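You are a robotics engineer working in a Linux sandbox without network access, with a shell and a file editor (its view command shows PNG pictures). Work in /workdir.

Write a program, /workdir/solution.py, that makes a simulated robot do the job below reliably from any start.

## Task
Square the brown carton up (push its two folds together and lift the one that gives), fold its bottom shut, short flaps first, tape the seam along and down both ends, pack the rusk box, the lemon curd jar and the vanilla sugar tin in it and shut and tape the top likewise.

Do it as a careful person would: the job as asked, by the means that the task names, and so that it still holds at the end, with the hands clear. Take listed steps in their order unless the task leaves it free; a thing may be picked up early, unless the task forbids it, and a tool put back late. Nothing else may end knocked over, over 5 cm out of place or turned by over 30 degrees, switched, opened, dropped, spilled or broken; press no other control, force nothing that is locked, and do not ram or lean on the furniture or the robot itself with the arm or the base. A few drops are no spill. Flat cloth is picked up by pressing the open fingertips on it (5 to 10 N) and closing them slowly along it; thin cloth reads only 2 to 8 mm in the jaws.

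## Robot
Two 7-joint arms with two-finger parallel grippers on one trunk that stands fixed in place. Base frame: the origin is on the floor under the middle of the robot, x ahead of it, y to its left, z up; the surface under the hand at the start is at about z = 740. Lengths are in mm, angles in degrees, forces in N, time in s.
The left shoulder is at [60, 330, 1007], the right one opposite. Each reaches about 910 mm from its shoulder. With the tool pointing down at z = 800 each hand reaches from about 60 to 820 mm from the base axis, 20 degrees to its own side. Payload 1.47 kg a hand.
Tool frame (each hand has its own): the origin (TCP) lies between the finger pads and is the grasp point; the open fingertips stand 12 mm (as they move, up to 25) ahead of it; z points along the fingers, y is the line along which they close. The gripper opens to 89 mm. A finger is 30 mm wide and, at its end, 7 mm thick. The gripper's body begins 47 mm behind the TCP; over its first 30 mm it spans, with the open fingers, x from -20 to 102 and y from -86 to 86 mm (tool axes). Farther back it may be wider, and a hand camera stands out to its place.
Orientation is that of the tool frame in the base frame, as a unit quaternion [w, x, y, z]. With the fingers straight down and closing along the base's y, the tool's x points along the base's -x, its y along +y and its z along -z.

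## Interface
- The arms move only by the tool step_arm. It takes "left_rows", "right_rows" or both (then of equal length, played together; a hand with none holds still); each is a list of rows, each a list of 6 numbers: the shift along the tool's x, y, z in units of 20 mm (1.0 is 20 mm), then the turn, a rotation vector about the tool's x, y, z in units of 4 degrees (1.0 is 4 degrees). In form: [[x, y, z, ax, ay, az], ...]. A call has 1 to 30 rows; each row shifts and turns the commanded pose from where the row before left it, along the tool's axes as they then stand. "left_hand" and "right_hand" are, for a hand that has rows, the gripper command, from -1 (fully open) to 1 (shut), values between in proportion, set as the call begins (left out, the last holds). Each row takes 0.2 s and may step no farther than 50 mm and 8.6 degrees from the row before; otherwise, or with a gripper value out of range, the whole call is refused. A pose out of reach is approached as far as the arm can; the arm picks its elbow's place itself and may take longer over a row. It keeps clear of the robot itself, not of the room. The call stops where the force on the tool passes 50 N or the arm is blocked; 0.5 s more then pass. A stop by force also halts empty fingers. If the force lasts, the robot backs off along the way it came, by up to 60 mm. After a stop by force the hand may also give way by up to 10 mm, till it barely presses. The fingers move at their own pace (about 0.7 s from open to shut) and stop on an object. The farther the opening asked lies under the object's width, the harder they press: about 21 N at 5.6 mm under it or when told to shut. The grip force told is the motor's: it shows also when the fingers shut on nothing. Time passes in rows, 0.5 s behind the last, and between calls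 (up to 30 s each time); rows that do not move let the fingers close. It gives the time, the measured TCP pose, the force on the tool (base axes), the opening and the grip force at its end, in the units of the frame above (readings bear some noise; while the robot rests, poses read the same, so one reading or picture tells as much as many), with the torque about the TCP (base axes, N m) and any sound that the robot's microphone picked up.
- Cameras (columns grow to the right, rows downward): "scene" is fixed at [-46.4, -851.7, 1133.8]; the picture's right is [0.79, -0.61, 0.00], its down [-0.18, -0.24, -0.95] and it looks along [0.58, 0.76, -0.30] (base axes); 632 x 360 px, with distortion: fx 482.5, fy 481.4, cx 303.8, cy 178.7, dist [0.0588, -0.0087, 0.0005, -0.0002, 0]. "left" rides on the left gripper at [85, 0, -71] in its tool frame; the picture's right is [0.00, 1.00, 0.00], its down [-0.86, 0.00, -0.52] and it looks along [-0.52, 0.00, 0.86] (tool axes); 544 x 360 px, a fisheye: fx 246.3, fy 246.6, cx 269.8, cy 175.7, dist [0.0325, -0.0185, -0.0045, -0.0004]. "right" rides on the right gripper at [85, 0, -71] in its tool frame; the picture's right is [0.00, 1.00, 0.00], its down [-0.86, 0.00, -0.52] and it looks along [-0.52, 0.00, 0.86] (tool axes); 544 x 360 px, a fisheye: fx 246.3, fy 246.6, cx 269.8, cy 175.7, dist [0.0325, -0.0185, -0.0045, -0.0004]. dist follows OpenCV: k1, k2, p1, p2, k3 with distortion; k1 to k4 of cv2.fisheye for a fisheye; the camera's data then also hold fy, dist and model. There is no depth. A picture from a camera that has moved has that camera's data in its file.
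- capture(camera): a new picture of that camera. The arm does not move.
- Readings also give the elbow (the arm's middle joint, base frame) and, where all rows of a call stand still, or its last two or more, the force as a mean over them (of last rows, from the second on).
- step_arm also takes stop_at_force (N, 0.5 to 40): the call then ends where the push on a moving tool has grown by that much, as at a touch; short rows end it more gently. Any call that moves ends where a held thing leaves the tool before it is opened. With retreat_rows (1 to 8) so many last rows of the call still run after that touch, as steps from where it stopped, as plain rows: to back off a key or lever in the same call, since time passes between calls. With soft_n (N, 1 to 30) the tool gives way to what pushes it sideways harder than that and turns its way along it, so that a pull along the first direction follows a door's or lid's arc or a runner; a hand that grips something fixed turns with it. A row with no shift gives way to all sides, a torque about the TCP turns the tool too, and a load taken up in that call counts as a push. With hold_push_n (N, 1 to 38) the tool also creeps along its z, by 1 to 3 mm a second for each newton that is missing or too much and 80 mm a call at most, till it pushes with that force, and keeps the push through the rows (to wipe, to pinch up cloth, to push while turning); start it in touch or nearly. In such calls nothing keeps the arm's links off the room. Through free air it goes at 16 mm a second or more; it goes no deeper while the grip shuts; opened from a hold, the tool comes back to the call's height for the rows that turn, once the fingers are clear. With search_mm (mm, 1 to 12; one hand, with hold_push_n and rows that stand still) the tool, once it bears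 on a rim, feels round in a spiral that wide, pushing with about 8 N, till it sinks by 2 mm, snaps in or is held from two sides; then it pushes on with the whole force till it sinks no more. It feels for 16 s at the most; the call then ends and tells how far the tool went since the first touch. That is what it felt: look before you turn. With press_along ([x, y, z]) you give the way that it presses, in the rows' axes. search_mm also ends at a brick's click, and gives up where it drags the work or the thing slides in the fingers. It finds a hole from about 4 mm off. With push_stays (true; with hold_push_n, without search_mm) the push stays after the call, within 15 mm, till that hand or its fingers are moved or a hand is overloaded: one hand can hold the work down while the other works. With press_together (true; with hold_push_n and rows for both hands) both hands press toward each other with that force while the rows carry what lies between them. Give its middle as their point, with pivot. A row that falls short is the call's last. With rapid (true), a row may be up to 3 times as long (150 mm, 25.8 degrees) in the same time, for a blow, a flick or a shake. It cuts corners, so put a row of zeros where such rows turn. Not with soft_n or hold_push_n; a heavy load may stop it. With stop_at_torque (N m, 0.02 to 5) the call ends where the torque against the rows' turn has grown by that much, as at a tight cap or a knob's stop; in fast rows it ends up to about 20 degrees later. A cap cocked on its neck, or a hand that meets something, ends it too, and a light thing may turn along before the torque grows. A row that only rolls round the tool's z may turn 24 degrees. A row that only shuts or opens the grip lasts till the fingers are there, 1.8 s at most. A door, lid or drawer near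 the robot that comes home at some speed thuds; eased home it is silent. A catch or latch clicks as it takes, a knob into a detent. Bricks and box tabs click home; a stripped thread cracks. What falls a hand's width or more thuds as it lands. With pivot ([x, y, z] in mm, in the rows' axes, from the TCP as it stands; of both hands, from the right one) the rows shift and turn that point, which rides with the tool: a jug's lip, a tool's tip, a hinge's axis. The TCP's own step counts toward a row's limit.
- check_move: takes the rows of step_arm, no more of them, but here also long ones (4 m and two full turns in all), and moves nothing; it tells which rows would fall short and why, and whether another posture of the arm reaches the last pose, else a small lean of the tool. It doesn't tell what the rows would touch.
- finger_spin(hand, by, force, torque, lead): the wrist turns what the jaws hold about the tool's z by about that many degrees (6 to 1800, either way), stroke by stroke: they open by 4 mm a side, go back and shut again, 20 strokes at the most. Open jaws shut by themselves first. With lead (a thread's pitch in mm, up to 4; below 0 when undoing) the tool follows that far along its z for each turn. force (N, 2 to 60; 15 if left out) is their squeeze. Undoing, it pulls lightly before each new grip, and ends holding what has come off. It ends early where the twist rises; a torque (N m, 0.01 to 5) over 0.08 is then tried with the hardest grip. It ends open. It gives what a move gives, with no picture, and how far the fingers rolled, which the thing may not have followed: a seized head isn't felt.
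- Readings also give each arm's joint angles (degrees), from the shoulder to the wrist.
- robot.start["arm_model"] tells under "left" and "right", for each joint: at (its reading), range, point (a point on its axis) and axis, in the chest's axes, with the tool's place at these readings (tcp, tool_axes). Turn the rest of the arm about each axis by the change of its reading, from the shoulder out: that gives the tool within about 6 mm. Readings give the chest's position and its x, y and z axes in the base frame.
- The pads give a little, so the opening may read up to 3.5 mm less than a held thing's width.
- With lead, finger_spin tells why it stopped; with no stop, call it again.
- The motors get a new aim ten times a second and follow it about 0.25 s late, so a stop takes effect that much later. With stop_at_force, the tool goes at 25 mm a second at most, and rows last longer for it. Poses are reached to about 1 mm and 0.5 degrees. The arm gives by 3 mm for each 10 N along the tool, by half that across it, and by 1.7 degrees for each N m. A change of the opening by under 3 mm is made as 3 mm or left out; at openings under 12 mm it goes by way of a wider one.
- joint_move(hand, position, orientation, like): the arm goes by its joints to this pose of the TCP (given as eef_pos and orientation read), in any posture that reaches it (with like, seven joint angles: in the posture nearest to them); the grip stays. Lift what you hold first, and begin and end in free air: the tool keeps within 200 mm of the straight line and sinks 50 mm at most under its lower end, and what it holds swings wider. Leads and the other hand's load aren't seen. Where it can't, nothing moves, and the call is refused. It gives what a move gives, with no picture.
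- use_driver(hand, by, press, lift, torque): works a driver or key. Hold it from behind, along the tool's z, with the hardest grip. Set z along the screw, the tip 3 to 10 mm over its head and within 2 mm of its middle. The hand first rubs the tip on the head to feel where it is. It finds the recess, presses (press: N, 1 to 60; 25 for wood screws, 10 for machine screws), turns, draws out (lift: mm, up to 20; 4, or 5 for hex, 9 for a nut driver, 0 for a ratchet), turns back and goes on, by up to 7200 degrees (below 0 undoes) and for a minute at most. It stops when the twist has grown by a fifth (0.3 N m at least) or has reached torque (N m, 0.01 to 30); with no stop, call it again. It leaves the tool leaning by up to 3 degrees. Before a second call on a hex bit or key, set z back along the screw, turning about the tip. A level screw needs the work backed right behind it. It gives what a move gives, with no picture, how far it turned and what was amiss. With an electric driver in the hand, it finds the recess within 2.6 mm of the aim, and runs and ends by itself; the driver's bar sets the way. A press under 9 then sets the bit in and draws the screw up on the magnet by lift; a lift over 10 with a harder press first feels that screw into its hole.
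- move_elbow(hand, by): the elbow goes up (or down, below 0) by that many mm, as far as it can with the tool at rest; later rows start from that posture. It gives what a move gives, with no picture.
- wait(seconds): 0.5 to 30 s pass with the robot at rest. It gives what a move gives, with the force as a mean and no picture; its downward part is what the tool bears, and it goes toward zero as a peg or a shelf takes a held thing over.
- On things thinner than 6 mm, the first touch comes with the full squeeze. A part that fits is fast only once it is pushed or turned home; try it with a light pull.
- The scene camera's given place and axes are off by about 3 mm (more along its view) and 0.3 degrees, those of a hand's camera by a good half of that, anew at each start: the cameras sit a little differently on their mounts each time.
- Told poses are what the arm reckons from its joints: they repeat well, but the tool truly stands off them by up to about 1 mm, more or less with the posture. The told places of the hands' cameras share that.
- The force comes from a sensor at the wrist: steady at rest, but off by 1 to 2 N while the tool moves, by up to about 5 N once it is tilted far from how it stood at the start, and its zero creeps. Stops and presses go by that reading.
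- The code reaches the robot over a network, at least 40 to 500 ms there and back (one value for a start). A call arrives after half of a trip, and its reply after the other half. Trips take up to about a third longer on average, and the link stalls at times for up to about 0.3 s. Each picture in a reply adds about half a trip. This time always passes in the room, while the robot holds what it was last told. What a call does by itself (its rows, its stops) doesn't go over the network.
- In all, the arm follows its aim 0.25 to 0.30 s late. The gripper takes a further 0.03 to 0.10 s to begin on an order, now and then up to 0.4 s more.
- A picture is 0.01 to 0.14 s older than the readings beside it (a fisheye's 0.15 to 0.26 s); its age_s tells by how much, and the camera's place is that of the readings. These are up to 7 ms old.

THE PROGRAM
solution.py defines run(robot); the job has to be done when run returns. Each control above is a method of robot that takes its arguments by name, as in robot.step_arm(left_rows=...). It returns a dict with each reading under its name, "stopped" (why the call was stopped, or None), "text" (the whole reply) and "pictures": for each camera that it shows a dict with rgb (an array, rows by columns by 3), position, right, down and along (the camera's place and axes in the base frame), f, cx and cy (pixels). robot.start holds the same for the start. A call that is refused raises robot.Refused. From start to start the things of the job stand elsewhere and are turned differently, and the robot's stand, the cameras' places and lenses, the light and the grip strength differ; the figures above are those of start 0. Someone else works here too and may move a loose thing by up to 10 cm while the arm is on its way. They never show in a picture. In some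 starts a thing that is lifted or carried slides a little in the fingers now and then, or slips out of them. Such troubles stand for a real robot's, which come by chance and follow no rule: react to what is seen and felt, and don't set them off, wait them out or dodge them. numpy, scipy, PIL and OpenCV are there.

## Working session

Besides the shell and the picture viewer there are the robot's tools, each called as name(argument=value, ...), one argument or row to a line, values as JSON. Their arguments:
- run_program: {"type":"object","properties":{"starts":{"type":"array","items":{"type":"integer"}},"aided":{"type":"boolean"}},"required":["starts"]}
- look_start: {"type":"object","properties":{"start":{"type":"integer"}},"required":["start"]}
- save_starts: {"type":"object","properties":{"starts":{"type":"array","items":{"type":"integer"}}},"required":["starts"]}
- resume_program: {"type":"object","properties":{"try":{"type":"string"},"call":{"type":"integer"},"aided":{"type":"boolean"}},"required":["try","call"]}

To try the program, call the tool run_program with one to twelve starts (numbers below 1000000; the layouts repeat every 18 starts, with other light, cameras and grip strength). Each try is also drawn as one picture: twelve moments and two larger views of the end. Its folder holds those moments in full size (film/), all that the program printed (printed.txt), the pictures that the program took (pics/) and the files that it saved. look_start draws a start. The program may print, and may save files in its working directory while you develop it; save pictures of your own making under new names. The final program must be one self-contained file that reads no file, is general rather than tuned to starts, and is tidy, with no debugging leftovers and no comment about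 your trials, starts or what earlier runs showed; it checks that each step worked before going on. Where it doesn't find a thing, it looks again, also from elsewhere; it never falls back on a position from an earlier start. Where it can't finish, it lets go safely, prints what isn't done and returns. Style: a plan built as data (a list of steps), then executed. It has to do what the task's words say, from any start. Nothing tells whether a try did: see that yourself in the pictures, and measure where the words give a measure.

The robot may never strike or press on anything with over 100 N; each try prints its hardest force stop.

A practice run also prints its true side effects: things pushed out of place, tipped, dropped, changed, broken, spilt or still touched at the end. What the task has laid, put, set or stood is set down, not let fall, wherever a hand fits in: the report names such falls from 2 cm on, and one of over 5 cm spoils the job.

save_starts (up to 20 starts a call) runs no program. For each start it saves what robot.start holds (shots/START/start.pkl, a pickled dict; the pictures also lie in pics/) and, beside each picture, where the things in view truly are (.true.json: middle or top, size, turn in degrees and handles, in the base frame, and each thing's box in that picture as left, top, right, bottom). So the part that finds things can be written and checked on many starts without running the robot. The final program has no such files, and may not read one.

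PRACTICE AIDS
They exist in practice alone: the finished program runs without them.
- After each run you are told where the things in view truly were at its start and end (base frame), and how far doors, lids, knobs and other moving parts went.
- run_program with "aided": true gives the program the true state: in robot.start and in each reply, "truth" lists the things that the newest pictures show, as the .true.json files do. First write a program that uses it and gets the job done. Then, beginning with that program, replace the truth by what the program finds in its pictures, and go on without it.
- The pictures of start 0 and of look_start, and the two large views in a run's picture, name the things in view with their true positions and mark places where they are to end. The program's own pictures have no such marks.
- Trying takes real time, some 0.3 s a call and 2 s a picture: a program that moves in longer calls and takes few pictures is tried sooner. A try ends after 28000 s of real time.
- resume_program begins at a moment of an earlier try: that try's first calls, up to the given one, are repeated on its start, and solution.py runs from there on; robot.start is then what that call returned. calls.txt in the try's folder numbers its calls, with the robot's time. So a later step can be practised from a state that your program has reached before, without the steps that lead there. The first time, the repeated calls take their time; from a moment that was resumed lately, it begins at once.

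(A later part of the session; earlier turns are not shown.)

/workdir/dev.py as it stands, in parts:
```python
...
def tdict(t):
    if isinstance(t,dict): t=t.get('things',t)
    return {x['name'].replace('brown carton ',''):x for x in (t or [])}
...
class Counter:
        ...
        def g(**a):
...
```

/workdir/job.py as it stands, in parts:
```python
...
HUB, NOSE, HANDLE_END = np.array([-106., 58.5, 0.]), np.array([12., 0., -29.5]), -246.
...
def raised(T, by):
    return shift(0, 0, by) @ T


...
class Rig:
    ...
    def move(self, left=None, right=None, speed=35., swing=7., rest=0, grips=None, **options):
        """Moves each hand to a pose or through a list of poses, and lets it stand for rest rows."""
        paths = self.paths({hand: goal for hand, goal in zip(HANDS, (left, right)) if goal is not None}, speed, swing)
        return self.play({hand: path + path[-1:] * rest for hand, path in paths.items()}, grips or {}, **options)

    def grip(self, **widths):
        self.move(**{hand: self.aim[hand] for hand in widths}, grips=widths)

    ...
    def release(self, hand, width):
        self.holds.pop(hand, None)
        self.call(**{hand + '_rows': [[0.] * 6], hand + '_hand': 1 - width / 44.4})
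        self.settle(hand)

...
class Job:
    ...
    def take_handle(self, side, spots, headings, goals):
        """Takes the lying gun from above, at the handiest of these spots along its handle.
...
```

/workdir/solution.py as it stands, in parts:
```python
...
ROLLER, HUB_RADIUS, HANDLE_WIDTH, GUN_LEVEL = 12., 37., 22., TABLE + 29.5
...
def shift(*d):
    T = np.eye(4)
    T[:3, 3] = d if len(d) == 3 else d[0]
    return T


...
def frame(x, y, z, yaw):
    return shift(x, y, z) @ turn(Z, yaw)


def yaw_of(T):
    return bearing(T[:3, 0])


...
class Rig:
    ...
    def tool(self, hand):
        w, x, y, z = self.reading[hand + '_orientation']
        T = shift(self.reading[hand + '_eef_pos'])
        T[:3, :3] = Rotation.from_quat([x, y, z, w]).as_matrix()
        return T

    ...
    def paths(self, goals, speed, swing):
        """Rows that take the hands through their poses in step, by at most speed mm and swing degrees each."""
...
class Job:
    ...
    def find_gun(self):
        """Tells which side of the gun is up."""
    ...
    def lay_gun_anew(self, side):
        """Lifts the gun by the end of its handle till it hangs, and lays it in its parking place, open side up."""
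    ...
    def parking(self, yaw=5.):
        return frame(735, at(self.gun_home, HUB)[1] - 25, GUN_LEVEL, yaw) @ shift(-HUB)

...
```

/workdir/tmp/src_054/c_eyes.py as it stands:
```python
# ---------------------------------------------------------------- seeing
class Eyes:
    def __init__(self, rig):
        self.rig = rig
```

```bash
cd /workdir && cat src/a_base.py src/b_rig.py
```

```text
"""Squares up a flat carton, shuts and tapes its bottom, packs it, shuts and tapes its top.

Lengths are in mm, angles in degrees, poses are 4 x 4 matrices in the base frame.
A carton frame has x (called u) along the seam to the robot's right, y (v) away from the robot, z up.
The gun frame lies in the roller's middle, x out of the nose, y to the tape roll, z out of the open side.
"""
import collections
import contextlib
import functools
import itertools
import re

import cv2
import numpy as np
from scipy import ndimage
from scipy.spatial.transform import Rotation

X, Y, Z = np.eye(3)
HANDS = ('left', 'right')
SIDE = {'left': -1, 'right': 1}
SHOULDER = {'left': np.array([60., 330., 1007.]), 'right': np.array([60., -330., 1007.])}
WRIST, CAMERA = np.array([0., 0., -270.]), np.array([85., 0., -71.])
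TABLE = 740.

HALF_U, HALF_V, CARD = 110., 75., 3.3
END, FACE = HALF_U + CARD, HALF_V + CARD
SHORT_HINGE, LONG_HINGE, FLAP = 45., 50., 76.
ON_FLAPS, ON_BOTTOM = LONG_HINGE + FLAP, LONG_HINGE + CARD

ROLLER, HUB_RADIUS, HANDLE_WIDTH, GUN_LEVEL = 12., 37., 22., TABLE + 29.5
HANDLE = np.array([-196., 33., 0.])
HUB, NOSE, HANDLE_END = np.array([-106., 58.5, 0.]), np.array([12., 0., -29.5]), -246.
FIRST_LEG, LAST_LEG, TAPE_WIDTH = 60., 70., 48.

BOARD = TABLE + 10
GOODS = {'rusk box': (115., 52., 40.), 'lemon curd jar': (52., 52., 45.), 'vanilla sugar tin': (56., 56., 40.)}


class Trouble(Exception):
    """A step did not come out as it should."""


class Dropped(Trouble):
    """What a hand held has left its fingers."""


def require(condition, complaint):
    if not condition:
        raise Trouble(complaint)


# ---------------------------------------------------------------- poses

inv = np.linalg.inv


def sin(degrees):
    return np.sin(np.radians(degrees))


def cos(degrees):
    return np.cos(np.radians(degrees))


def unit(v):
    return np.asarray(v, float) / np.linalg.norm(v)


def wrap(degrees, period=360.):
    return (degrees + period / 2) % period - period / 2


def bearing(v):
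    return float(np.degrees(np.arctan2(v[1], v[0])))


def toward(degrees):
    return np.array([cos(degrees), sin(degrees), 0.])


def shift(*d):
    T = np.eye(4)
    T[:3, 3] = d if len(d) == 3 else d[0]
    return T


def turn(axis, degrees):
    T = np.eye(4)
    T[:3, :3] = Rotation.from_rotvec(unit(axis) * np.radians(degrees)).as_matrix()
    return T


def frame(x, y, z, yaw):
    return shift(x, y, z) @ turn(Z, yaw)


def yaw_of(T):
    return bearing(T[:3, 0])


def at(T, *p):
    return np.asarray(p if len(p) == 3 else p[0], float) @ T[:3, :3].T + T[:3, 3]


def pose(p, z, x):
    z = unit(z)
    x = unit(x - z * (x @ z))
    T = shift(p)
    T[:3, :3] = np.column_stack([x, np.cross(z, x), z])
    return T


def downward(p, heading, lean=0., lean_to=0.):
    """A tool that points down, its x at the given heading, its body leaning to the bearing lean_to."""
    return shift(p) @ turn(toward(lean_to + 90), lean) @ pose(np.zeros(3), -Z, toward(heading))


def gap(A, B):
    angle = np.degrees(Rotation.from_matrix(A[:3, :3].T @ B[:3, :3]).magnitude())
    return np.linalg.norm(B[:3, 3] - A[:3, 3]), angle


def between(A, B, s):
    T = shift(A[:3, 3] + s * (B[:3, 3] - A[:3, 3]))
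    step = Rotation.from_matrix(A[:3, :3].T @ B[:3, :3]).as_rotvec()
    T[:3, :3] = A[:3, :3] @ Rotation.from_rotvec(s * step).as_matrix()
    return T


def raised(T, by):
    return shift(0, 0, by) @ T


def steps(a, b, size):
    """Values from just after a to b, no farther apart than size."""
    return np.linspace(a, b, int(np.ceil(abs(b - a) / size)) + 1)[1:]


def tip_length(width):
    return float(np.interp(width, [0, 20, 45, 67, 80, 89], [24.6, 25, 23.7, 20, 16, 12.4]))


def touching(T, point, where):
    """T moved so that the given point of the tool lies at where."""
    return shift(np.asarray(where, float) - at(T, point)) @ T


# ---------------------------------------------------------------- the robot

HAND_BALLS = np.array([[0, 0, 0, 30], [0, 45, -45, 40], [0, -45, -45, 40], [5, 0, -90, 55], [-45, 0, -100, 28],
                       [90, 0, -82, 28], [0, 0, -150, 52], [0, 0, -210, 52], [0, 0, -275, 70]], float)


REST_JOINTS = np.array([22., -20., 4., 127., 2., 73., 25.])


def resting(hand, height=1030.):
    return downward([400, -500 * SIDE[hand], height], 0)


def strain(hand, T):
    """How far a pose lies beyond what the arm reaches with ease; below zero within that."""
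    reach = at(T, WRIST) - SHOULDER[hand]
    twist = abs(wrap(yaw_of(T) - bearing(reach)))
    return max(np.linalg.norm(reach) - 690, 270 - np.linalg.norm(reach), 3 * (twist - 148))


def in_reach(hand, T, most=700.):
    """T, drawn in towards the shoulder at its height if the arm would have to stretch for it."""
    reach = at(T, WRIST) - SHOULDER[hand]
    spare = np.sqrt(max(most ** 2 - reach[2] ** 2, 0)) - np.linalg.norm(reach[:2])
    return shift(unit(reach * [1, 1, 0]) * min(spare, 0)) @ T


class Rig:
    """Moves the hands along poses and keeps track of what they were last told."""

    def __init__(self, robot):
        self.robot = robot
        self.reading = robot.start
        self.aim = {hand: self.tool(hand) for hand in HANDS}
        self.holds = {}

    def tool(self, hand):
        w, x, y, z = self.reading[hand + '_orientation']
        T = shift(self.reading[hand + '_eef_pos'])
        T[:3, :3] = Rotation.from_quat([x, y, z, w]).as_matrix()
        return T

    def force(self, hand):
        return np.array(self.reading[hand + '_force'])

    def torque(self, hand):
        return np.array(self.reading[hand + '_ft_torque'])

    def width(self, hand):
        return self.reading[hand + '_width']

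    def joints(self, hand):
        return np.array(self.reading[hand + '_joint angles'])

    def picture(self, camera):
        self.reading = self.robot.wait(seconds=0.5)
        return self.robot.capture(camera=camera)['pictures'][camera]

    def call(self, **arguments):
        self.reading = self.robot.step_arm(**arguments)

    @staticmethod
    def rows(start, path):
        rows = []
        for T in path:
            step, start = inv(start) @ T, T
            spin = Rotation.from_matrix(step[:3, :3]).as_rotvec(degrees=True)
            rows.append([float(n) for n in (*(step[:3, 3] / 20), *(spin / 4))])
        return rows

    def play(self, paths, grips, **options):
        """Runs the paths, a pose a row. Tells whether they ended early at a touch."""
        count, done, restarts = len(next(iter(paths.values()))), 0, 0
        while done < count:
            arguments = dict(options)
            for hand, path in paths.items():
                arguments[hand + '_rows'] = self.rows(self.aim[hand], path[done:done + 30])
                if hand in grips:
                    arguments[hand + '_hand'] = float(np.clip(1 - grips[hand] / 44.4, -1, 1))
            self.call(**arguments)
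            before = dict(self.aim)
            self.aim.update({hand: path[done:done + 30][-1] for hand, path in paths.items()})
            why = self.reading['stopped']
            for hand, width in list(self.holds.items()):
                if self.width(hand) < width - 3.5:
                    del self.holds[hand]
                    self.settle(*HANDS)
                    raise Dropped(f'the {hand} hand lost what it held')
            if why:
                self.aim = {hand: self.tool(hand) for hand in HANDS}
                if 'left the tool' in why and restarts < 8:
                    restarts += 1
                    done = self.rejoin(paths, done, why)
                    continue
                if 'stop_at_force' in options and 'left the tool' not in why:
                    return True
                raise Trouble(why)
            for hand in paths:
                way, angle = gap(self.aim[hand], self.tool(hand))
                if (way > 6 + 0.015 * gap(before[hand], self.aim[hand])[0] + 0.8 * np.linalg.norm(self.force(hand))
                        or angle > 3 + 3 * np.linalg.norm(self.torque(hand))):
                    self.settle(*paths)
                    raise Trouble(f'the {hand} hand fell short by {way:.0f} mm and {angle:.0f} degrees')
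            done += 30
        return False

    def rejoin(self, paths, done, why):
        """The row to go on from after a call ended because the fingers came free of something."""
        count = len(next(iter(paths.values())))
        told = re.search(r'row (\d+)', why)
        row = min(done + (int(told.group(1)) if told else 30), count - 1)

        def distance(k):
            return sum(way + 3 * angle for way, angle in (gap(self.aim[h], paths[h][k]) for h in paths))
        return min(range(max(done, row - 4), row + 1), key=distance)

    def paths(self, goals, speed, swing):
        """Rows that take the hands through their poses in step, by at most speed mm and swing degrees each."""
        ways = {hand: [self.aim[hand]] + (goal if isinstance(goal, list) else [goal]) for hand, goal in goals.items()}
        longest = max(len(way) for way in ways.values())
        paths = {hand: [] for hand in ways}
        for way in ways.values():
            way += [way[-1]] * (longest - len(way))
        for k in range(longest - 1):
            gaps = [gap(way[k], way[k + 1]) for way in ways.values()]
            count = max(1, int(np.ceil(max(max(d / speed, a / swing) for d, a in gaps) - 1e-6)))
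            for hand, way in ways.items():
                paths[hand] += [between(way[k], way[k + 1], (i + 1) / count) for i in range(count)]
        return paths

    def move(self, left=None, right=None, speed=35., swing=7., rest=0, grips=None, **options):
        """Moves each hand to a pose or through a list of poses, and lets it stand for rest rows."""
        paths = self.paths({hand: goal for hand, goal in zip(HANDS, (left, right)) if goal is not None}, speed, swing)
        return self.play({hand: path + path[-1:] * rest for hand, path in paths.items()}, grips or {}, **options)

    def grip(self, **widths):
        self.move(**{hand: self.aim[hand] for hand in widths}, grips=widths)

    def take(self, hand, width, opening, name):
        self.grip(**{hand: opening})
        if abs(self.width(hand) - width) > 4:
            self.release(hand, min(88, max(width, self.width(hand)) + 15))
            raise Trouble(f'the fingers missed the {name}')
        self.holds[hand] = self.width(hand)

    def release(self, hand, width):
        self.holds.pop(hand, None)
        self.call(**{hand + '_rows': [[0.] * 6], hand + '_hand': 1 - width / 44.4})
        self.settle(hand)

    def settle(self, *hands):
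        """Takes hands that touch nothing as being where they were told to be."""
        for hand in hands:
            self.aim[hand] = self.tool(hand)

    def route(self, hand, goal, height, detour):
        """Poses that lead up and, at the given height, across to above the goal, sparing the wrist's last joint.

        The hand does its turning that far out to its own side."""
        def split(T):
            axis = np.cross(-Z, T[:3, 2])
            tilt = axis / (np.linalg.norm(axis) + 1e-9) * np.arccos(np.clip(-T[2, 2], -1, 1))
            heading = bearing(Rotation.from_rotvec(-tilt).apply(T[:3, 0]))
            outward = bearing(at(T, 0, 0, -200) - SHOULDER[hand])
            return tilt, outward, wrap(heading - outward)

        start = self.aim[hand]
        (tilt0, out0, twist0), (tilt1, out1, twist1) = split(start), split(goal)
        read = -SIDE[hand] * self.joints(hand)[6]
        twist0 = read + wrap(twist0 - read)
        p0, p1 = (np.array([*T[:2, 3], max(T[2, 3], height)]) for T in (start, goal))
        poses = [shift(p0 - start[:3, 3]) @ start]
        for s in np.linspace(0, 1, 7)[0 if detour else 1:]:
            heading = out0 + twist0 + s * (wrap(out1 - out0) + twist1 - twist0)
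            T = downward(p0 + s * (p1 - p0) - SIDE[hand] * detour * Y, heading)
            T[:3, :3] = Rotation.from_rotvec(tilt0 + s * (tilt1 - tilt0)).as_matrix() @ T[:3, :3]
            poses.append(T)
        poses += [shift(p1 - goal[:3, 3]) @ goal] * bool(detour)
        return [in_reach(hand, T) for T in poses]

    def room(self, paths):
        """The distance between the two hands at each row of the paths."""
        count = len(next(iter(paths.values())))
        left, right = (np.array([at(T, HAND_BALLS[:, :3]) for T in paths.get(hand, [self.aim[hand]] * count)])
                       for hand in HANDS)
        apart = np.linalg.norm(left[:, :, None] - right[:, None], axis=-1)
        return (apart - HAND_BALLS[:, 3] - HAND_BALLS[:, 3:]).min((1, 2))

    def tuck_elbow(self, hand, most=18.):
        """Lifts an elbow that has drifted to one side."""
        along = unit(at(self.tool(hand), WRIST) - SHOULDER[hand])
        up = unit(Z - along * along[2])
        elbow = np.array(self.reading[hand + '_elbow']) - SHOULDER[hand]
        if hand not in self.holds and along[2] < 0.9 and abs(bearing([elbow @ up, elbow @ np.cross(up, along)])) > most:
            self.reading = self.robot.move_elbow(hand=hand, by=250)

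    def untangle(self, hand):
        """Gives an arm its usual posture back once its shoulder or wrist has wound round."""
        joints, goal = self.joints(hand), resting(hand, 1120)
        if hand not in self.holds and (joints[5] < -20 or (abs(joints[::2]) > [115, 115, 170, 170]).any()):
            with contextlib.suppress(Trouble):
                self.cross({hand: goal}, 1030, {}, 45)
            x, y, z, w = Rotation.from_matrix(goal[:3, :3]).as_quat().tolist()
            like = REST_JOINTS * (-SIDE[hand]) ** np.arange(1, 8)
            self.reading = self.robot.joint_move(hand=hand, position=goal[:3, 3].tolist(), orientation=[w, x, y, z],
                                                 like=like.tolist())
            self.settle(hand)

    def cross(self, goals, height, grips, speed):
        """Takes the hands to above their goals, each round the other."""
        options = [self.paths({hand: self.route(hand, goals[hand], height, detour) for hand in goals}, speed, 8.4)
                   for detour in (0, 60, 120, 180)]
        paths = min(options, key=lambda option: (np.maximum(15 - self.room(option), 0) ** 2).sum() // 100)
        at_ends = self.room({hand: [self.aim[hand], goal] for hand, goal in goals.items()}).min()
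        require(self.room(paths).min() > min(5, at_ends - 8), "the hands are in each other's way")
        self.play(paths, grips)

    def travel(self, height, left=None, right=None, grips=None, speed=45.):
        """Takes the hands through free air at that height, and gently down from there."""
        goals = {hand: goal for hand, goal in zip(HANDS, (left, right)) if goal is not None}
        for hand in goals:
            self.untangle(hand)
        self.cross(goals, height, grips or {}, speed)
        for hand in goals:
            self.tuck_elbow(hand)
        if any(gap(self.aim[hand], goal)[0] > 0.5 for hand, goal in goals.items()):
            self.approach(**goals)
        self.settle(*goals)

    def approach(self, **goals):
        """Moves to where nothing should be met, slowly enough to stop if something is."""
        require(not self.move(**goals, speed=10, stop_at_force=9), 'a hand met something on its way')
```

```bash
cd /workdir && ls runs | tail -12; sed -n 160,260p runs/076_start2004/calls.txt | cut -c1-110; cat runs/076_start2004/printed.txt; cat src/e_plan.py
```

```text
074_start1012
075_start1012
076_start2000
076_start2001
076_start2002
076_start2003
076_start2004
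076_start2005
076_start2006
076_start2007
076_start2008
076_start2009
160 369.5 s capture
161 372.1 s step_arm
162 380.7 s step_arm
163 381.8 s wait
164 381.8 s capture
165 384.9 s step_arm
166 386.0 s step_arm
167 390.2 s step_arm
168 391.4 s step_arm
169 392.4 s step_arm
170 395.3 s step_arm
171 396.4 s wait
172 396.4 s capture
173 398.9 s step_arm
174 399.9 s wait
175 400.0 s capture
176 402.5 s step_arm
177 411.0 s step_arm
178 412.1 s wait
179 412.1 s capture
180 415.2 s step_arm
181 416.3 s step_arm
182 422.9 s step_arm
183 423.6 s step_arm
184 430.1 s step_arm
185 437.5 s step_arm
186 441.6 s step_arm
187 444.1 s step_arm
188 445.0 s step_arm
189 446.2 s step_arm
190 452.6 s step_arm
191 453.6 s wait
192 453.6 s capture
193 456.6 s step_arm
194 457.6 s wait
195 457.7 s capture
196 463.9 s step_arm
197 472.5 s step_arm
198 473.5 s wait
199 473.6 s capture
200 476.7 s step_arm
201 477.8 s step_arm
202 484.6 s step_arm
203 485.5 s step_arm
204 487.5 s step_arm
205 494.0 s step_arm
206 498.3 s step_arm
207 501.0 s step_arm
208 502.0 s step_arm
209 503.1 s step_arm
210 509.5 s step_arm
211 510.5 s wait
212 510.6 s capture
213 513.6 s step_arm
214 514.6 s wait
215 514.7 s capture
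216 520.8 s step_arm
217 529.4 s step_arm
218 530.4 s wait
219 530.5 s capture
220 533.7 s step_arm
221 535.3 s step_arm
222 541.8 s step_arm
223 542.8 s step_arm
224 544.8 s step_arm
225 551.5 s step_arm
226 555.7 s step_arm
227 558.4 s step_arm
228 559.4 s step_arm
229 560.5 s step_arm
230 566.9 s step_arm
231 567.9 s wait
232 568.0 s capture
233 571.0 s step_arm
234 572.1 s wait
235 572.1 s capture
236 578.3 s step_arm
237 586.9 s step_arm
238 587.9 s wait
239 588.0 s capture
240 591.3 s step_arm
241 592.4 s step_arm
242 599.3 s step_arm
243 600.0 s step_arm
244 602.0 s step_arm
245 608.6 s step_arm
246 612.8 s step_arm
247 615.2 s step_arm
248 616.2 s step_arm
249 617.2 s step_arm
250 619.4 s step_arm
251 621.3 s step_arm
252 627.0 s step_arm
253 629.8 s step_arm
254 630.8 s wait
255 630.9 s capture
256 634.8 s step_arm
257 635.8 s wait
258 635.9 s capture
259 642.0 s step_arm
260 650.6 s step_arm
Could not tape the bottom seam and both ends: the right hand lost what it held.
Could not have the tape gun at hand: the tape gun does not come to lie right.
Could not have the tape gun at hand: the right hand lost what it held.
Could not have the tape gun at hand: the right hand lost what it held.
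Could not have the tape gun at hand: the right hand lost what it held.
Could not have the tape gun at hand: the right hand fell short by 196 mm and 0 degrees.
Not done: have the tape gun at hand; fold the long bottom flaps; tape the bottom seam and both ends; put the tape gun down; have the tape gun out of the way; check the tape on the bottom; lay the carton on its side; stand the carton on its bottom; spread the long top flaps; pack the rusk box; pack the lemon curd jar; pack the vanilla sugar tin; raise the long top flaps; fold the short top flaps; have the tape gun at hand; fold the long top flaps; tape the top seam and both ends; put the tape gun down; have the tape gun out of the way; check the tape on the top; put the tape gun back; take the hands clear.
# ---------------------------------------------------------------- the plan

# A step: what it is for, the method that does it, its arguments, and by how many steps to go on after each failure.
Step = collections.namedtuple('Step', 'what action arguments fallback', defaults=((), (0,)))
TRIES = 5


def shut_and_tape(side, short_peak, jammed):
    return [
        Step(f'fold the short {side} flaps', Job.fold_short_flaps, (short_peak,), jammed),
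        Step('have the tape gun at hand', Job.park_gun),
        Step(f'fold the long {side} flaps', Job.fold_long_flaps),
        Step(f'tape the {side} seam and both ends', Job.lay_tape, fallback=(-2,)),
        Step('put the tape gun down', Job.leave_tape, fallback=(1,)),
        Step('have the tape gun out of the way', Job.park_gun),
        Step(f'check the tape on the {side}', Job.check_tape, fallback=(0, -4))]


PLAN = [
    Step('find the things', Job.survey),
    Step('move the tape gun out of the way', Job.park_gun),
    Step('slide the flat carton to where there is room', Job.slide_flat),
    Step('square the carton up', Job.square_up, fallback=(-1,)),
    Step('stand the carton bottom up', Job.roll,
         ('squared', 'open', ON_FLAPS, (0, 0), (0, 38), (26, 52), (32, 45))),
    *shut_and_tape('bottom', 145, (0,)),
    Step('lay the carton on its side', Job.roll,
         ('shut', 'on its side', FACE, (40, -10), (-38, 0), (36, 47), (32, 20))),
    Step('stand the carton on its bottom', Job.roll,
         ('on its side', 'open', ON_BOTTOM, (0, 0), (-29, 38), (49, 50), (38, 50))),
    Step('spread the long top flaps', Job.spread_long_flaps),
    *[Step(f'pack the {name}', Job.pack, (name,)) for name in GOODS],
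    Step('raise the long top flaps', Job.raise_long_flaps),
    *shut_and_tape('top', 122, (-1, 0)),
    Step('put the tape gun back', Job.return_gun),
    Step('take the hands clear', Job.withdraw, HANDS)]


def execute(job, plan, refusal, index=0):
    """Works through the steps. Returns those that are left undone."""
    failures = collections.Counter()
    while index < len(plan):
        step = plan[index]
        try:
            step.action(job, *step.arguments)
            index += 1
        except (Trouble, refusal) as trouble:
            print(f'Could not {step.what}: {trouble}.')
            onward = step.fallback[failures[index] % len(step.fallback)]
            failures[index] += 1
            for _ in range(3):
                try:
                    job.let_go()
                    break
                except (Trouble, refusal) as further:
                    print(f'While letting go: {further}.')
            if failures[index] >= TRIES:
                return plan[index:]
            index += onward
    return []


def run(robot):
    undone = execute(Job(robot), PLAN, robot.Refused)
    if undone:
        print('Not done: ' + '; '.join(step.what for step in undone) + '.')
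    else:
        print('The carton is packed, shut and taped.')
```

```bash
cd /workdir && cat > tmp/fliptest.py <<'E'
import sys; sys.path.insert(0,'/workdir')
from dev import *
def run(robot):
    R=Counter(robot);job=J.Job(R);R.step=0
    job.box=frame(436,-187,866,-104);job.gun_home=frame(462,-427,GUN_LEVEL,17)@shift(141.5,-50.5,0);job.borrowed=True
    job.gun=job.parking()
    rig=job.rig
    def show(tag):
        T=tdict(robot.capture(camera='scene').get('truth'));T.update(tdict(robot.capture(camera='right').get('truth')));g=T.get('red tape gun',{})
        r=rig.reading;h='right'
        print(tag,f"{np.array(r[h+'_eef_pos'])} F{np.array(r[h+'_force'])} M{[round(x,2) for x in r[h+'_ft_torque']]} w{r[h+'_width']:.1f} f{r[h+'_finger_force']} zaxis{(rig.tool(h)[:3,2]*100).round()}",'| gun',g.get('centre'),g.get('yaw'),g.get('tilt'))
    side=job.find_gun();print('side',side,job.gun[:3,3],yaw_of(job.gun))
    play=rig.play
    def slow(paths,grips,**o):
        p=paths['right'];k=0
        if not rig.holds or o: 
            r=play(paths,grips,**o);show('  ');return r
        while k<len(p):
            play({'right':p[k:k+7]},grips);k+=7;show(f'{k}/{len(p)}')
        return False
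    rig.play=slow
    job.lay_gun_anew(side)
    show('end')
E
cp tmp/fliptest.py solution.py; grep -n "def gun_" -A32 src/c_eyes.py | head -80
```

```text
102:def gun_outline(side):
103-    """The tape gun with its open side up (1), its plate up (-1), or on edge, resting on its roll and handle (0)."""
104-    near, far = (side * HANDLE[1] + way * HANDLE_WIDTH / 2 for way in (-1, 1))
105-    if side > 0:
106-        return [arc(HUB + 26 * Z, HUB_RADIUS, RED)] + rectangle(-295, -165, near, far, 14, RED, 22)
107-    if side < 0:
108-        plate = [line((-183, -18, 26), (-183, -75, 26), -X, WHITE, 14),
109-                 line((-183, -75, 26), (-80, -75, 26), -Y, WHITE), line((-183, -18, 26), (-80, -9, 26), Y, WHITE),
110-                 arc(HUB * [1, -1, 1] + 22 * Z, HUB_RADIUS, RED, -145, -35, 4)]
111-        return placed(shift(0, 0, 8) @ turn(Y, -4), plate + rectangle(-295, -186, near, far, 14, RED, 22)[:3])
112-    roll = [line((-140, y, 62), (-72, y, 62), np.sign(y) * Y, AMBER, 18) for y in (-24, 24)]
113-    roll.append(line((-160, -24, 25), (-160, 24, 25), -X, AMBER, 16))
114-    return roll + placed(shift(HUB[0], 0, 24.5) @ turn(Y, -21), rectangle(-189, -59, -15.5, 15.5, 36, RED, 22)[:3])
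115-
116-
117-def good_outline(name):
118-    length, width, height = GOODS[name]
119-    if name in LIDS:
120-        return [arc(height * Z, *LIDS[name])]
121-    return (rectangle(-length / 2, length / 2, -width / 2, width / 2, height, ORANGE, 26)
122-            + rectangle(-46, 46, -18.5, 18.5, height, WHITE, 20))
123-
124-
125-# A thing to look for: its outline, the outline's own figures (first value and range), the point to look at,
126-# how far it may be turned from where it is expected, and the share of the outline that has to show.
127-Sought = collections.namedtuple('Sought', 'name outline figures middle swing least')
128-Fit = collections.namedtuple('Fit', 'name pose figures score')
129-
130-SKEW, UNEVEN, RIM = {'skew': (0, 5)}, {'uneven': (0, 5)}, (0, 0, ON_FLAPS - 10)
131-CARTON = {sought.name: sought for sought in (
132-    Sought('flat', flat_outline, {}, (75, 0, 90), 40, 0.36),
133-    Sought('half open', flat_outline, {'angle': (38, 32)}, (75, 0, 110), 24, 0.42),
134-    Sought('squared', functools.partial(lying_outline, ON_FLAPS), {}, (0, 0, FACE + 40), 24, 0.42),
```

resume_program(
  try="076_start2004",
  call=170,
  aided=true,
)

```text
start 2004: the program ran to its end; ended at 460 s after 77 calls; force stops 0; side effects: none; picture: runs/077_start2004/film.png
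truly, at the start (base frame, mm): brown carton middle [435.0, -2.0, 742.0], turned -81.0 degrees; rusk box middle [429.0, 245.0, 770.0], turned 96.0 degrees; brown carton inside top [391.0, -9.0, 818.0], turned -81.0 degrees; lemon curd jar middle [519.0, 239.0, 772.0], turned 93.0 degrees; vanilla sugar tin middle [608.0, 263.0, 770.0], turned 93.0 degrees; brown carton back wall middle [458.0, -150.0, 751.0], turned to 178.0 degrees (shut 90.0, open 0.0); brown carton left wall middle [430.0, 33.0, 748.0], turned to 2.0 degrees (shut 90.0, open 0.0); brown carton back top flap middle [546.0, -137.0, 751.0], turned to 0.0 degrees (shut 90.0, open 0.0); brown carton front top flap middle [523.0, 12.0, 742.0], turned to 0.0 degrees (shut 90.0, open 0.0); brown carton left top flap middle [514.0, 46.0, 748.0], turned to 0.0 degrees (shut 90.0, open 0.0); brown carton back bottom flap middle [370.0, -163.0, 751.0], turned to 0.0 degrees (shut 90.0, open 0.0); brown carton front bottom flap middle [347.0, -15.0, 742.0], turned to 0.0 degrees (shut 90.0, open 0.0); brown carton left bottom flap middle [346.0, 20.0, 748.0], turned to 0.0 degrees (shut 90.0, open 0.0); gift board middle [519.0, 249.0, 745.0], turned 93.0 degrees; carton leaflet middle [819.0, 148.0, 873.0], turned -103.0 degrees; red tape gun middle [462.0, -427.0, 769.0], turned 17.0 degrees
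truly, at the end (base frame, mm): brown carton middle [361.0, -168.0, 866.0], turned -104.0 degrees; rusk box middle [429.0, 245.0, 770.0], turned 96.0 degrees; lemon curd jar middle [519.0, 239.0, 772.0], turned 93.0 degrees; vanilla sugar tin middle [608.0, 263.0, 770.0], turned 93.0 degrees; red tape gun middle [520.0, -543.0, 767.0], turned -155.0 degrees; checked napkin middle [575.0, -694.0, 758.0], its own corners [[612.0, -661.0, 741.0], [671.0, -752.0, 741.0], [587.0, -791.0, 741.0], [445.0, -585.0, 741.0]], 28% lying open; brown carton right top flap middle [409.0, -295.0, 782.0], turned to -0.0 degrees (shut 90.0, open 0.0); brown carton back wall middle [511.0, -204.0, 866.0], turned to 89.9 degrees (shut 90.0, open 0.0); brown carton right bottom flap middle [418.0, -258.0, 915.0], turned to 87.3 degrees (shut 90.0, open 0.0); brown carton back top flap middle [510.0, -204.0, 778.0], turned to 1.2 degrees (shut 90.0, open 0.0); brown carton back bottom flap middle [481.0, -197.0, 941.0], turned to 51.5 degrees (shut 90.0, open 0.0); gift board middle [519.0, 249.0, 745.0], turned 93.0 degrees; brown carton front bottom flap middle [391.0, -176.0, 940.0], turned to 52.6 degrees (shut 90.0, open 0.0); brown carton front top flap middle [362.0, -169.0, 778.0], turned to 1.1 degrees (shut 90.0, open 0.0); brown carton left bottom flap middle [453.0, -115.0, 914.0], turned to 88.1 degrees (shut 90.0, open 0.0)
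truly, parts that move: brown carton back wall turns from 90 (shut) to 0 (open) degrees: 178 at the start, 45 to 178 on the way, 89.9 at the end; brown carton left wall turns from 90 (shut) to 0 (open) degrees: 2 at the start, 2 to 135 on the way, 90.1 at the end; brown carton back top flap turns from 90 (shut) to 0 (open) degrees: 0 at the start, -0.1 to 5.4 on the way, 1.2 at the end; brown carton front top flap turns from 90 (shut) to 0 (open) degrees: 0 at the start, -3.9 to 1.1 on the way, 1.1 at the end; brown carton left top flap turns from 90 (shut) to 0 (open) degrees: 0 at the start, 0 to 0 on the way, 0 at the end; brown carton back bottom flap turns from 90 (shut) to 0 (open) degrees: 0 at the start, -0.2 to 90.3 on the way, 51.5 at the end; brown carton front bottom flap turns from 90 (shut) to 0 (open) degrees: 0 at the start, 0 to 90.5 on the way, 52.6 at the end; brown carton left bottom flap turns from 90 (shut) to 0 (open) degrees: 0 at the start, 0 to 150.1 on the way, 88.1 at the end
/25 [ 618.7 -515.3 1071.5] F[-0.5  0.2 -4.3] M[0.16, -0.55, -0.03] w22.0 f27.6 zaxis[   0.   -1. -100.] | gun [517.0, -544.0, 1061.0] -155.0 179
  #22 t441 step7 r:[ 706 -475 1058] F[ 0.2 -0.8 -4.9] w22 q[ 6 31 -35 69 31 74 127] 
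7/48 [ 706.2 -475.1 1058.2] F[ 0.2 -0.8 -4.9] M[0.25, -0.49, 0.04] w22.0 f28.2 zaxis[ 27.  13. -95.] | gun [612.0, -501.0, 1018.0] -155.0 162
  #23 t443 step7 r:[ 793 -435 1043] F[-0.4 -0.6 -4.4] w22 q[ 4 37 -27 68 46 57 122] 
14/48 [ 793.1 -434.8 1043.4] F[-0.4 -0.6 -4.4] M[0.18, -0.48, 0.03] w22.0 f28.0 zaxis[ 52.  24. -82.] | gun [714.0, -453.0, 977.0] -155.0 145
  #24 t445 step7 r:[ 855 -406 1009] F[-0.5 -0.2 -4.3] w22 q[ 2 45 -21 64 61 45 112] 
21/48 [ 854.6 -405.5 1009. ] F[-0.5 -0.2 -4.3] M[0.1, -0.41, -0.01] w22.0 f27.9 zaxis[ 67.  31. -67.] | gun [790.0, -417.0, 927.0] -155.0 132
  #25 t447 step7 r:[ 770 -444 987] F[-0.2 -0.2 -4.4] w22 q[ 1 29 -20 90 67 41 96] 
28/48 [ 769.5 -444.2  987. ] F[-0.2 -0.2 -4.4] M[0.11, -0.38, 0.01] w22.0 f28.2 zaxis[ 67.  32. -67.] | gun [705.0, -455.0, 905.0] -155.0 132
  #26 t449 step7 r:[ 706 -474 943] F[-0.4 -0.6 -4.4] w22 q[ -1 23 -20 104 68 39 88] 
35/48 [ 705.5 -474.   942.6] F[-0.4 -0.6 -4.4] M[0.16, -0.43, 0.04] w22.0 f28.0 zaxis[ 63.  30. -72.] | gun [637.0, -487.0, 864.0] -155.0 136
  #27 t452 step7 r:[ 649 -501 871] F[ 0.1 -0.5 -4.2] w22 q[ 6 28 -30 103 40 45 108] 
42/48 [ 649.2 -501.   871.3] F[ 0.1 -0.5 -4.2] M[0.21, -0.48, 0.03] w22.0 f27.9 zaxis[ 29.  15. -94.] | gun [556.0, -526.0, 829.0] -155.0 161
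  #28 t454 step6 r:[ 622 -513 797] F[-0.1 -0.4 -4.3] w22 q[ 10 40 -34 96 27 52 120] 
49/48 [ 621.8 -513.3  797. ] F[-0.1 -0.4 -4.3] M[0.2, -0.51, -0.01] w22.0 f27.4 zaxis[  -0.    0. -100.] | gun [521.0, -542.0, 787.0] -155.0 180
  #29 t456 step10 r:[ 618 -514 776] F[-0.9 -0.4 -2.5] w22 q[ 9 42 -33 96 28 51 120] stopped in row 10 (right hand): the force on the tool changed by as much as was asked; the
   [ 618.5 -514.4  776.4] F[-0.9 -0.4 -2.5] M[0.13, -0.28, -0.01] w22.0 f27.7 zaxis[  -2.    0. -100.] | gun [518.0, -543.0, 769.0] -155.0 179
  #30 t458 step1 r:[ 618 -514 777] F[ 0.1 -0.5 -0.3] w44 q[ 9 42 -33 98 28 49 119] 
  #31 t459 step2 r:[ 618 -514 846] F[ 0. -0.7 -0.5] w44 q[ 11 36 -36 96 24 57 122] 
   [ 618.4 -514.5  845.5] F[ 0.  -0.7 -0.5] M[0.1, -0.01, 0.0] w44.5 f0.1 zaxis[  -0.   -0. -100.] | gun [520.0, -543.0, 767.0] -155.0 176
end [ 618.4 -514.5  845.5] F[ 0.  -0.7 -0.5] M[0.1, -0.01, 0.0] w44.5 f0.1 zaxis[  -0.   -0. -100.] | gun [520.0, -543.0, 767.0] -155.0 176
```

```bash
cd /workdir
cat > tmp/fliptest.py <<'E'
import sys; sys.path.insert(0,'/workdir')
from dev import *
def run(robot):
    job=J.Job(robot)
    job.box=frame(436,-187,866,-104);job.gun_home=frame(462,-427,GUN_LEVEL,17)@shift(141.5,-50.5,0);job.borrowed=True
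    job.gun=job.parking()
    rig=job.rig
    def show(tag):
        T=tdict(robot.capture(camera='scene').get('truth'));g=T.get('red tape gun',{})
        r=rig.reading;h='right'
        print(tag,f"{np.array(r[h+'_eef_pos']).round()} F{np.array(r[h+'_force'])} M{[round(x,2) for x in r[h+'_ft_torque']]} w{r[h+'_width']:.1f} f{r[h+'_finger_force']}",'| gun',g.get('centre'),g.get('yaw'),g.get('tilt'),r['stopped'])
    side=job.find_gun()
    job.take_handle(side,[HANDLE_END],(0,180),[job.gun])
    low=rig.aim['right']
    for w in (17,19,20,21,21.6):
        rig.release('right',34)
        rig.grip(right=w);show(f'grip {w}')
        rig.move(right=raised(low,40),speed=10,rest=3);show('  up')
        rig.move(right=low,speed=10,rest=1)
E
cp tmp/fliptest.py solution.py
```

```text
(no output)
```

resume_program(
  try="076_start2004",
  call=170,
  aided=true,
)

```text
start 2004: the program ran to its end; ended at 451 s after 42 calls; force stops 0; side effects: tape gun is still touched; picture: runs/078_start2004/film.png
truly, at the start (base frame, mm): brown carton middle [435.0, -2.0, 742.0], turned -81.0 degrees; rusk box middle [429.0, 245.0, 770.0], turned 96.0 degrees; brown carton inside top [391.0, -9.0, 818.0], turned -81.0 degrees; lemon curd jar middle [519.0, 239.0, 772.0], turned 93.0 degrees; vanilla sugar tin middle [608.0, 263.0, 770.0], turned 93.0 degrees; brown carton back wall middle [458.0, -150.0, 751.0], turned to 178.0 degrees (shut 90.0, open 0.0); brown carton left wall middle [430.0, 33.0, 748.0], turned to 2.0 degrees (shut 90.0, open 0.0); brown carton back top flap middle [546.0, -137.0, 751.0], turned to 0.0 degrees (shut 90.0, open 0.0); brown carton front top flap middle [523.0, 12.0, 742.0], turned to 0.0 degrees (shut 90.0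, open 0.0); brown carton left top flap middle [514.0, 46.0, 748.0], turned to 0.0 degrees (shut 90.0, open 0.0); brown carton back bottom flap middle [370.0, -163.0, 751.0], turned to 0.0 degrees (shut 90.0, open 0.0); brown carton front bottom flap middle [347.0, -15.0, 742.0], turned to 0.0 degrees (shut 90.0, open 0.0); brown carton left bottom flap middle [346.0, 20.0, 748.0], turned to 0.0 degrees (shut 90.0, open 0.0); gift board middle [519.0, 249.0, 745.0], turned 93.0 degrees; carton leaflet middle [819.0, 148.0, 873.0], turned -103.0 degrees; red tape gun middle [462.0, -427.0, 769.0], turned 17.0 degrees
truly, at the end (base frame, mm): brown carton middle [361.0, -168.0, 866.0], turned -104.0 degrees; rusk box middle [429.0, 245.0, 770.0], turned 96.0 degrees; lemon curd jar middle [519.0, 239.0, 772.0], turned 93.0 degrees; vanilla sugar tin middle [608.0, 263.0, 770.0], turned 93.0 degrees; red tape gun middle [701.0, -422.0, 768.0], turned 5.0 degrees; brown carton back top flap middle [510.0, -204.0, 778.0], turned to 1.2 degrees (shut 90.0, open 0.0); brown carton back wall middle [511.0, -204.0, 866.0], turned to 89.9 degrees (shut 90.0, open 0.0); brown carton right bottom flap middle [418.0, -258.0, 915.0], turned to 87.3 degrees (shut 90.0, open 0.0); checked napkin middle [575.0, -694.0, 758.0], its own corners [[612.0, -661.0, 741.0], [671.0, -752.0, 741.0], [587.0, -791.0, 741.0], [445.0, -585.0, 741.0]], 28% lying open; brown carton back bottom flap middle [481.0, -197.0, 941.0], turned to 51.5 degrees (shut 90.0, open 0.0); brown carton front top flap middle [362.0, -169.0, 778.0], turned to 1.1 degrees (shut 90.0, open 0.0); brown carton front bottom flap middle [391.0, -176.0, 940.0], turned to 52.6 degrees (shut 90.0, open 0.0); brown carton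 left bottom flap middle [453.0, -115.0, 914.0], turned to 88.1 degrees (shut 90.0, open 0.0); brown carton left top flap middle [462.0, -78.0, 782.0], turned to 0.0 degrees (shut 90.0, open 0.0); brown carton left wall middle [462.0, -78.0, 866.0], turned to 90.1 degrees (shut 90.0, open 0.0); gift board middle [519.0, 249.0, 745.0], turned 93.0 degrees
truly, parts that move: brown carton back wall turns from 90 (shut) to 0 (open) degrees: 178 at the start, 89.9 to 178 on the way, 89.9 at the end; brown carton left wall turns from 90 (shut) to 0 (open) degrees: 2 at the start, 2 to 90.1 on the way, 90.1 at the end; brown carton back top flap turns from 90 (shut) to 0 (open) degrees: 0 at the start, 0 to 1.2 on the way, 1.2 at the end; brown carton front top flap turns from 90 (shut) to 0 (open) degrees: 0 at the start, 0 to 1.1 on the way, 1.1 at the end; brown carton left top flap turns from 90 (shut) to 0 (open) degrees: 0 at the start, 0 to 0 on the way, 0 at the end; brown carton back bottom flap turns from 90 (shut) to 0 (open) degrees: 0 at the start, 0 to 51.5 on the way, 51.5 at the end; brown carton front bottom flap turns from 90 (shut) to 0 (open) degrees: 0 at the start, 0 to 52.6 on the way, 52.6 at the end; brown carton left bottom flap turns from 90 (shut) to 0 (open) degrees: 0 at the start, 0 to 88.1 on the way, 88.1 at the end
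grip 17 [ 595. -412.  769.] F[-0.5 -0.5  0. ] M[0.07, 0.02, 0.01] w22.0 f16.2 | gun [700.0, -422.0, 767.0] 5.0 176 None
  up [ 596. -412.  810.] F[ 0.2 -0.7 -3.1] M[0.25, 0.13, 0.02] w22.0 f16.8 | gun [702.0, -420.0, 786.0] 5.0 172 None
grip 19 [ 595. -412.  772.] F[-0.5 -0.5 -0.2] M[0.03, -0.03, 0.0] w22.0 f8.5 | gun [700.0, -420.0, 767.0] 5.0 176 None
  up [ 596. -412.  807.] F[ 0.  -0.2 -3.4] M[0.15, 0.16, -0.02] w22.0 f8.1 | gun [701.0, -422.0, 782.0] 5.0 173 None
grip 20 [ 596. -412.  771.] F[-0.1 -0.6 -0.2] M[0.07, -0.02, 0.01] w22.0 f5.8 | gun [700.0, -422.0, 767.0] 5.0 176 None
  up [ 595. -412.  806.] F[-0.1 -0.4 -2.7] M[0.19, 0.02, -0.03] w22.0 f6.0 | gun [700.0, -420.0, 782.0] 5.0 173 None
grip 21 [ 596. -411.  770.] F[ 0.3 -0.3 -0.5] M[0.03, -0.02, 0.01] w22.0 f3.6 | gun [701.0, -420.0, 767.0] 5.0 176 None
  up [ 594. -412.  806.] F[-0.2 -0.7 -2. ] M[0.25, -0.07, -0.01] w22.8 f5.0 | gun [700.0, -421.0, 781.0] 5.0 173 None
grip 21.6 [ 596. -411.  767.] F[ 0.1 -0.5 -0.1] M[0.06, 0.01, 0.0] w22.0 f27.1 | gun [700.0, -421.0, 767.0] 5.0 176 None
  up [ 594. -412.  807.] F[-0.1 -0.5 -4.9] M[0.12, 0.51, 0.0] w22.0 f27.3 | gun [699.0, -422.0, 802.0] 5.0 179 None
```

```bash
cd /workdir && cp job.py solution.py && cat runs/078_start2004/printed.txt | cut -c1-200
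```

```text
grip 17 [ 595. -412.  769.] F[-0.5 -0.5  0. ] M[0.07, 0.02, 0.01] w22.0 f16.2 | gun [700.0, -422.0, 767.0] 5.0 176 None
  up [ 596. -412.  810.] F[ 0.2 -0.7 -3.1] M[0.25, 0.13, 0.02] w22.0 f16.8 | gun [702.0, -420.0, 786.0] 5.0 172 None
grip 19 [ 595. -412.  772.] F[-0.5 -0.5 -0.2] M[0.03, -0.03, 0.0] w22.0 f8.5 | gun [700.0, -420.0, 767.0] 5.0 176 None
  up [ 596. -412.  807.] F[ 0.  -0.2 -3.4] M[0.15, 0.16, -0.02] w22.0 f8.1 | gun [701.0, -422.0, 782.0] 5.0 173 None
grip 20 [ 596. -412.  771.] F[-0.1 -0.6 -0.2] M[0.07, -0.02, 0.01] w22.0 f5.8 | gun [700.0, -422.0, 767.0] 5.0 176 None
  up [ 595. -412.  806.] F[-0.1 -0.4 -2.7] M[0.19, 0.02, -0.03] w22.0 f6.0 | gun [700.0, -420.0, 782.0] 5.0 173 None
grip 21 [ 596. -411.  770.] F[ 0.3 -0.3 -0.5] M[0.03, -0.02, 0.01] w22.0 f3.6 | gun [701.0, -420.0, 767.0] 5.0 176 None
  up [ 594. -412.  806.] F[-0.2 -0.7 -2. ] M[0.25, -0.07, -0.01] w22.8 f5.0 | gun [700.0, -421.0, 781.0] 5.0 173 None
grip 21.6 [ 596. -411.  767.] F[ 0.1 -0.5 -0.1] M[0.06, 0.01, 0.0] w22.0 f27.1 | gun [700.0, -421.0, 767.0] 5.0 176 None
  up [ 594. -412.  807.] F[-0.1 -0.5 -4.9] M[0.12, 0.51, 0.0] w22.0 f27.3 | gun [699.0, -422.0, 802.0] 5.0 179 None
```

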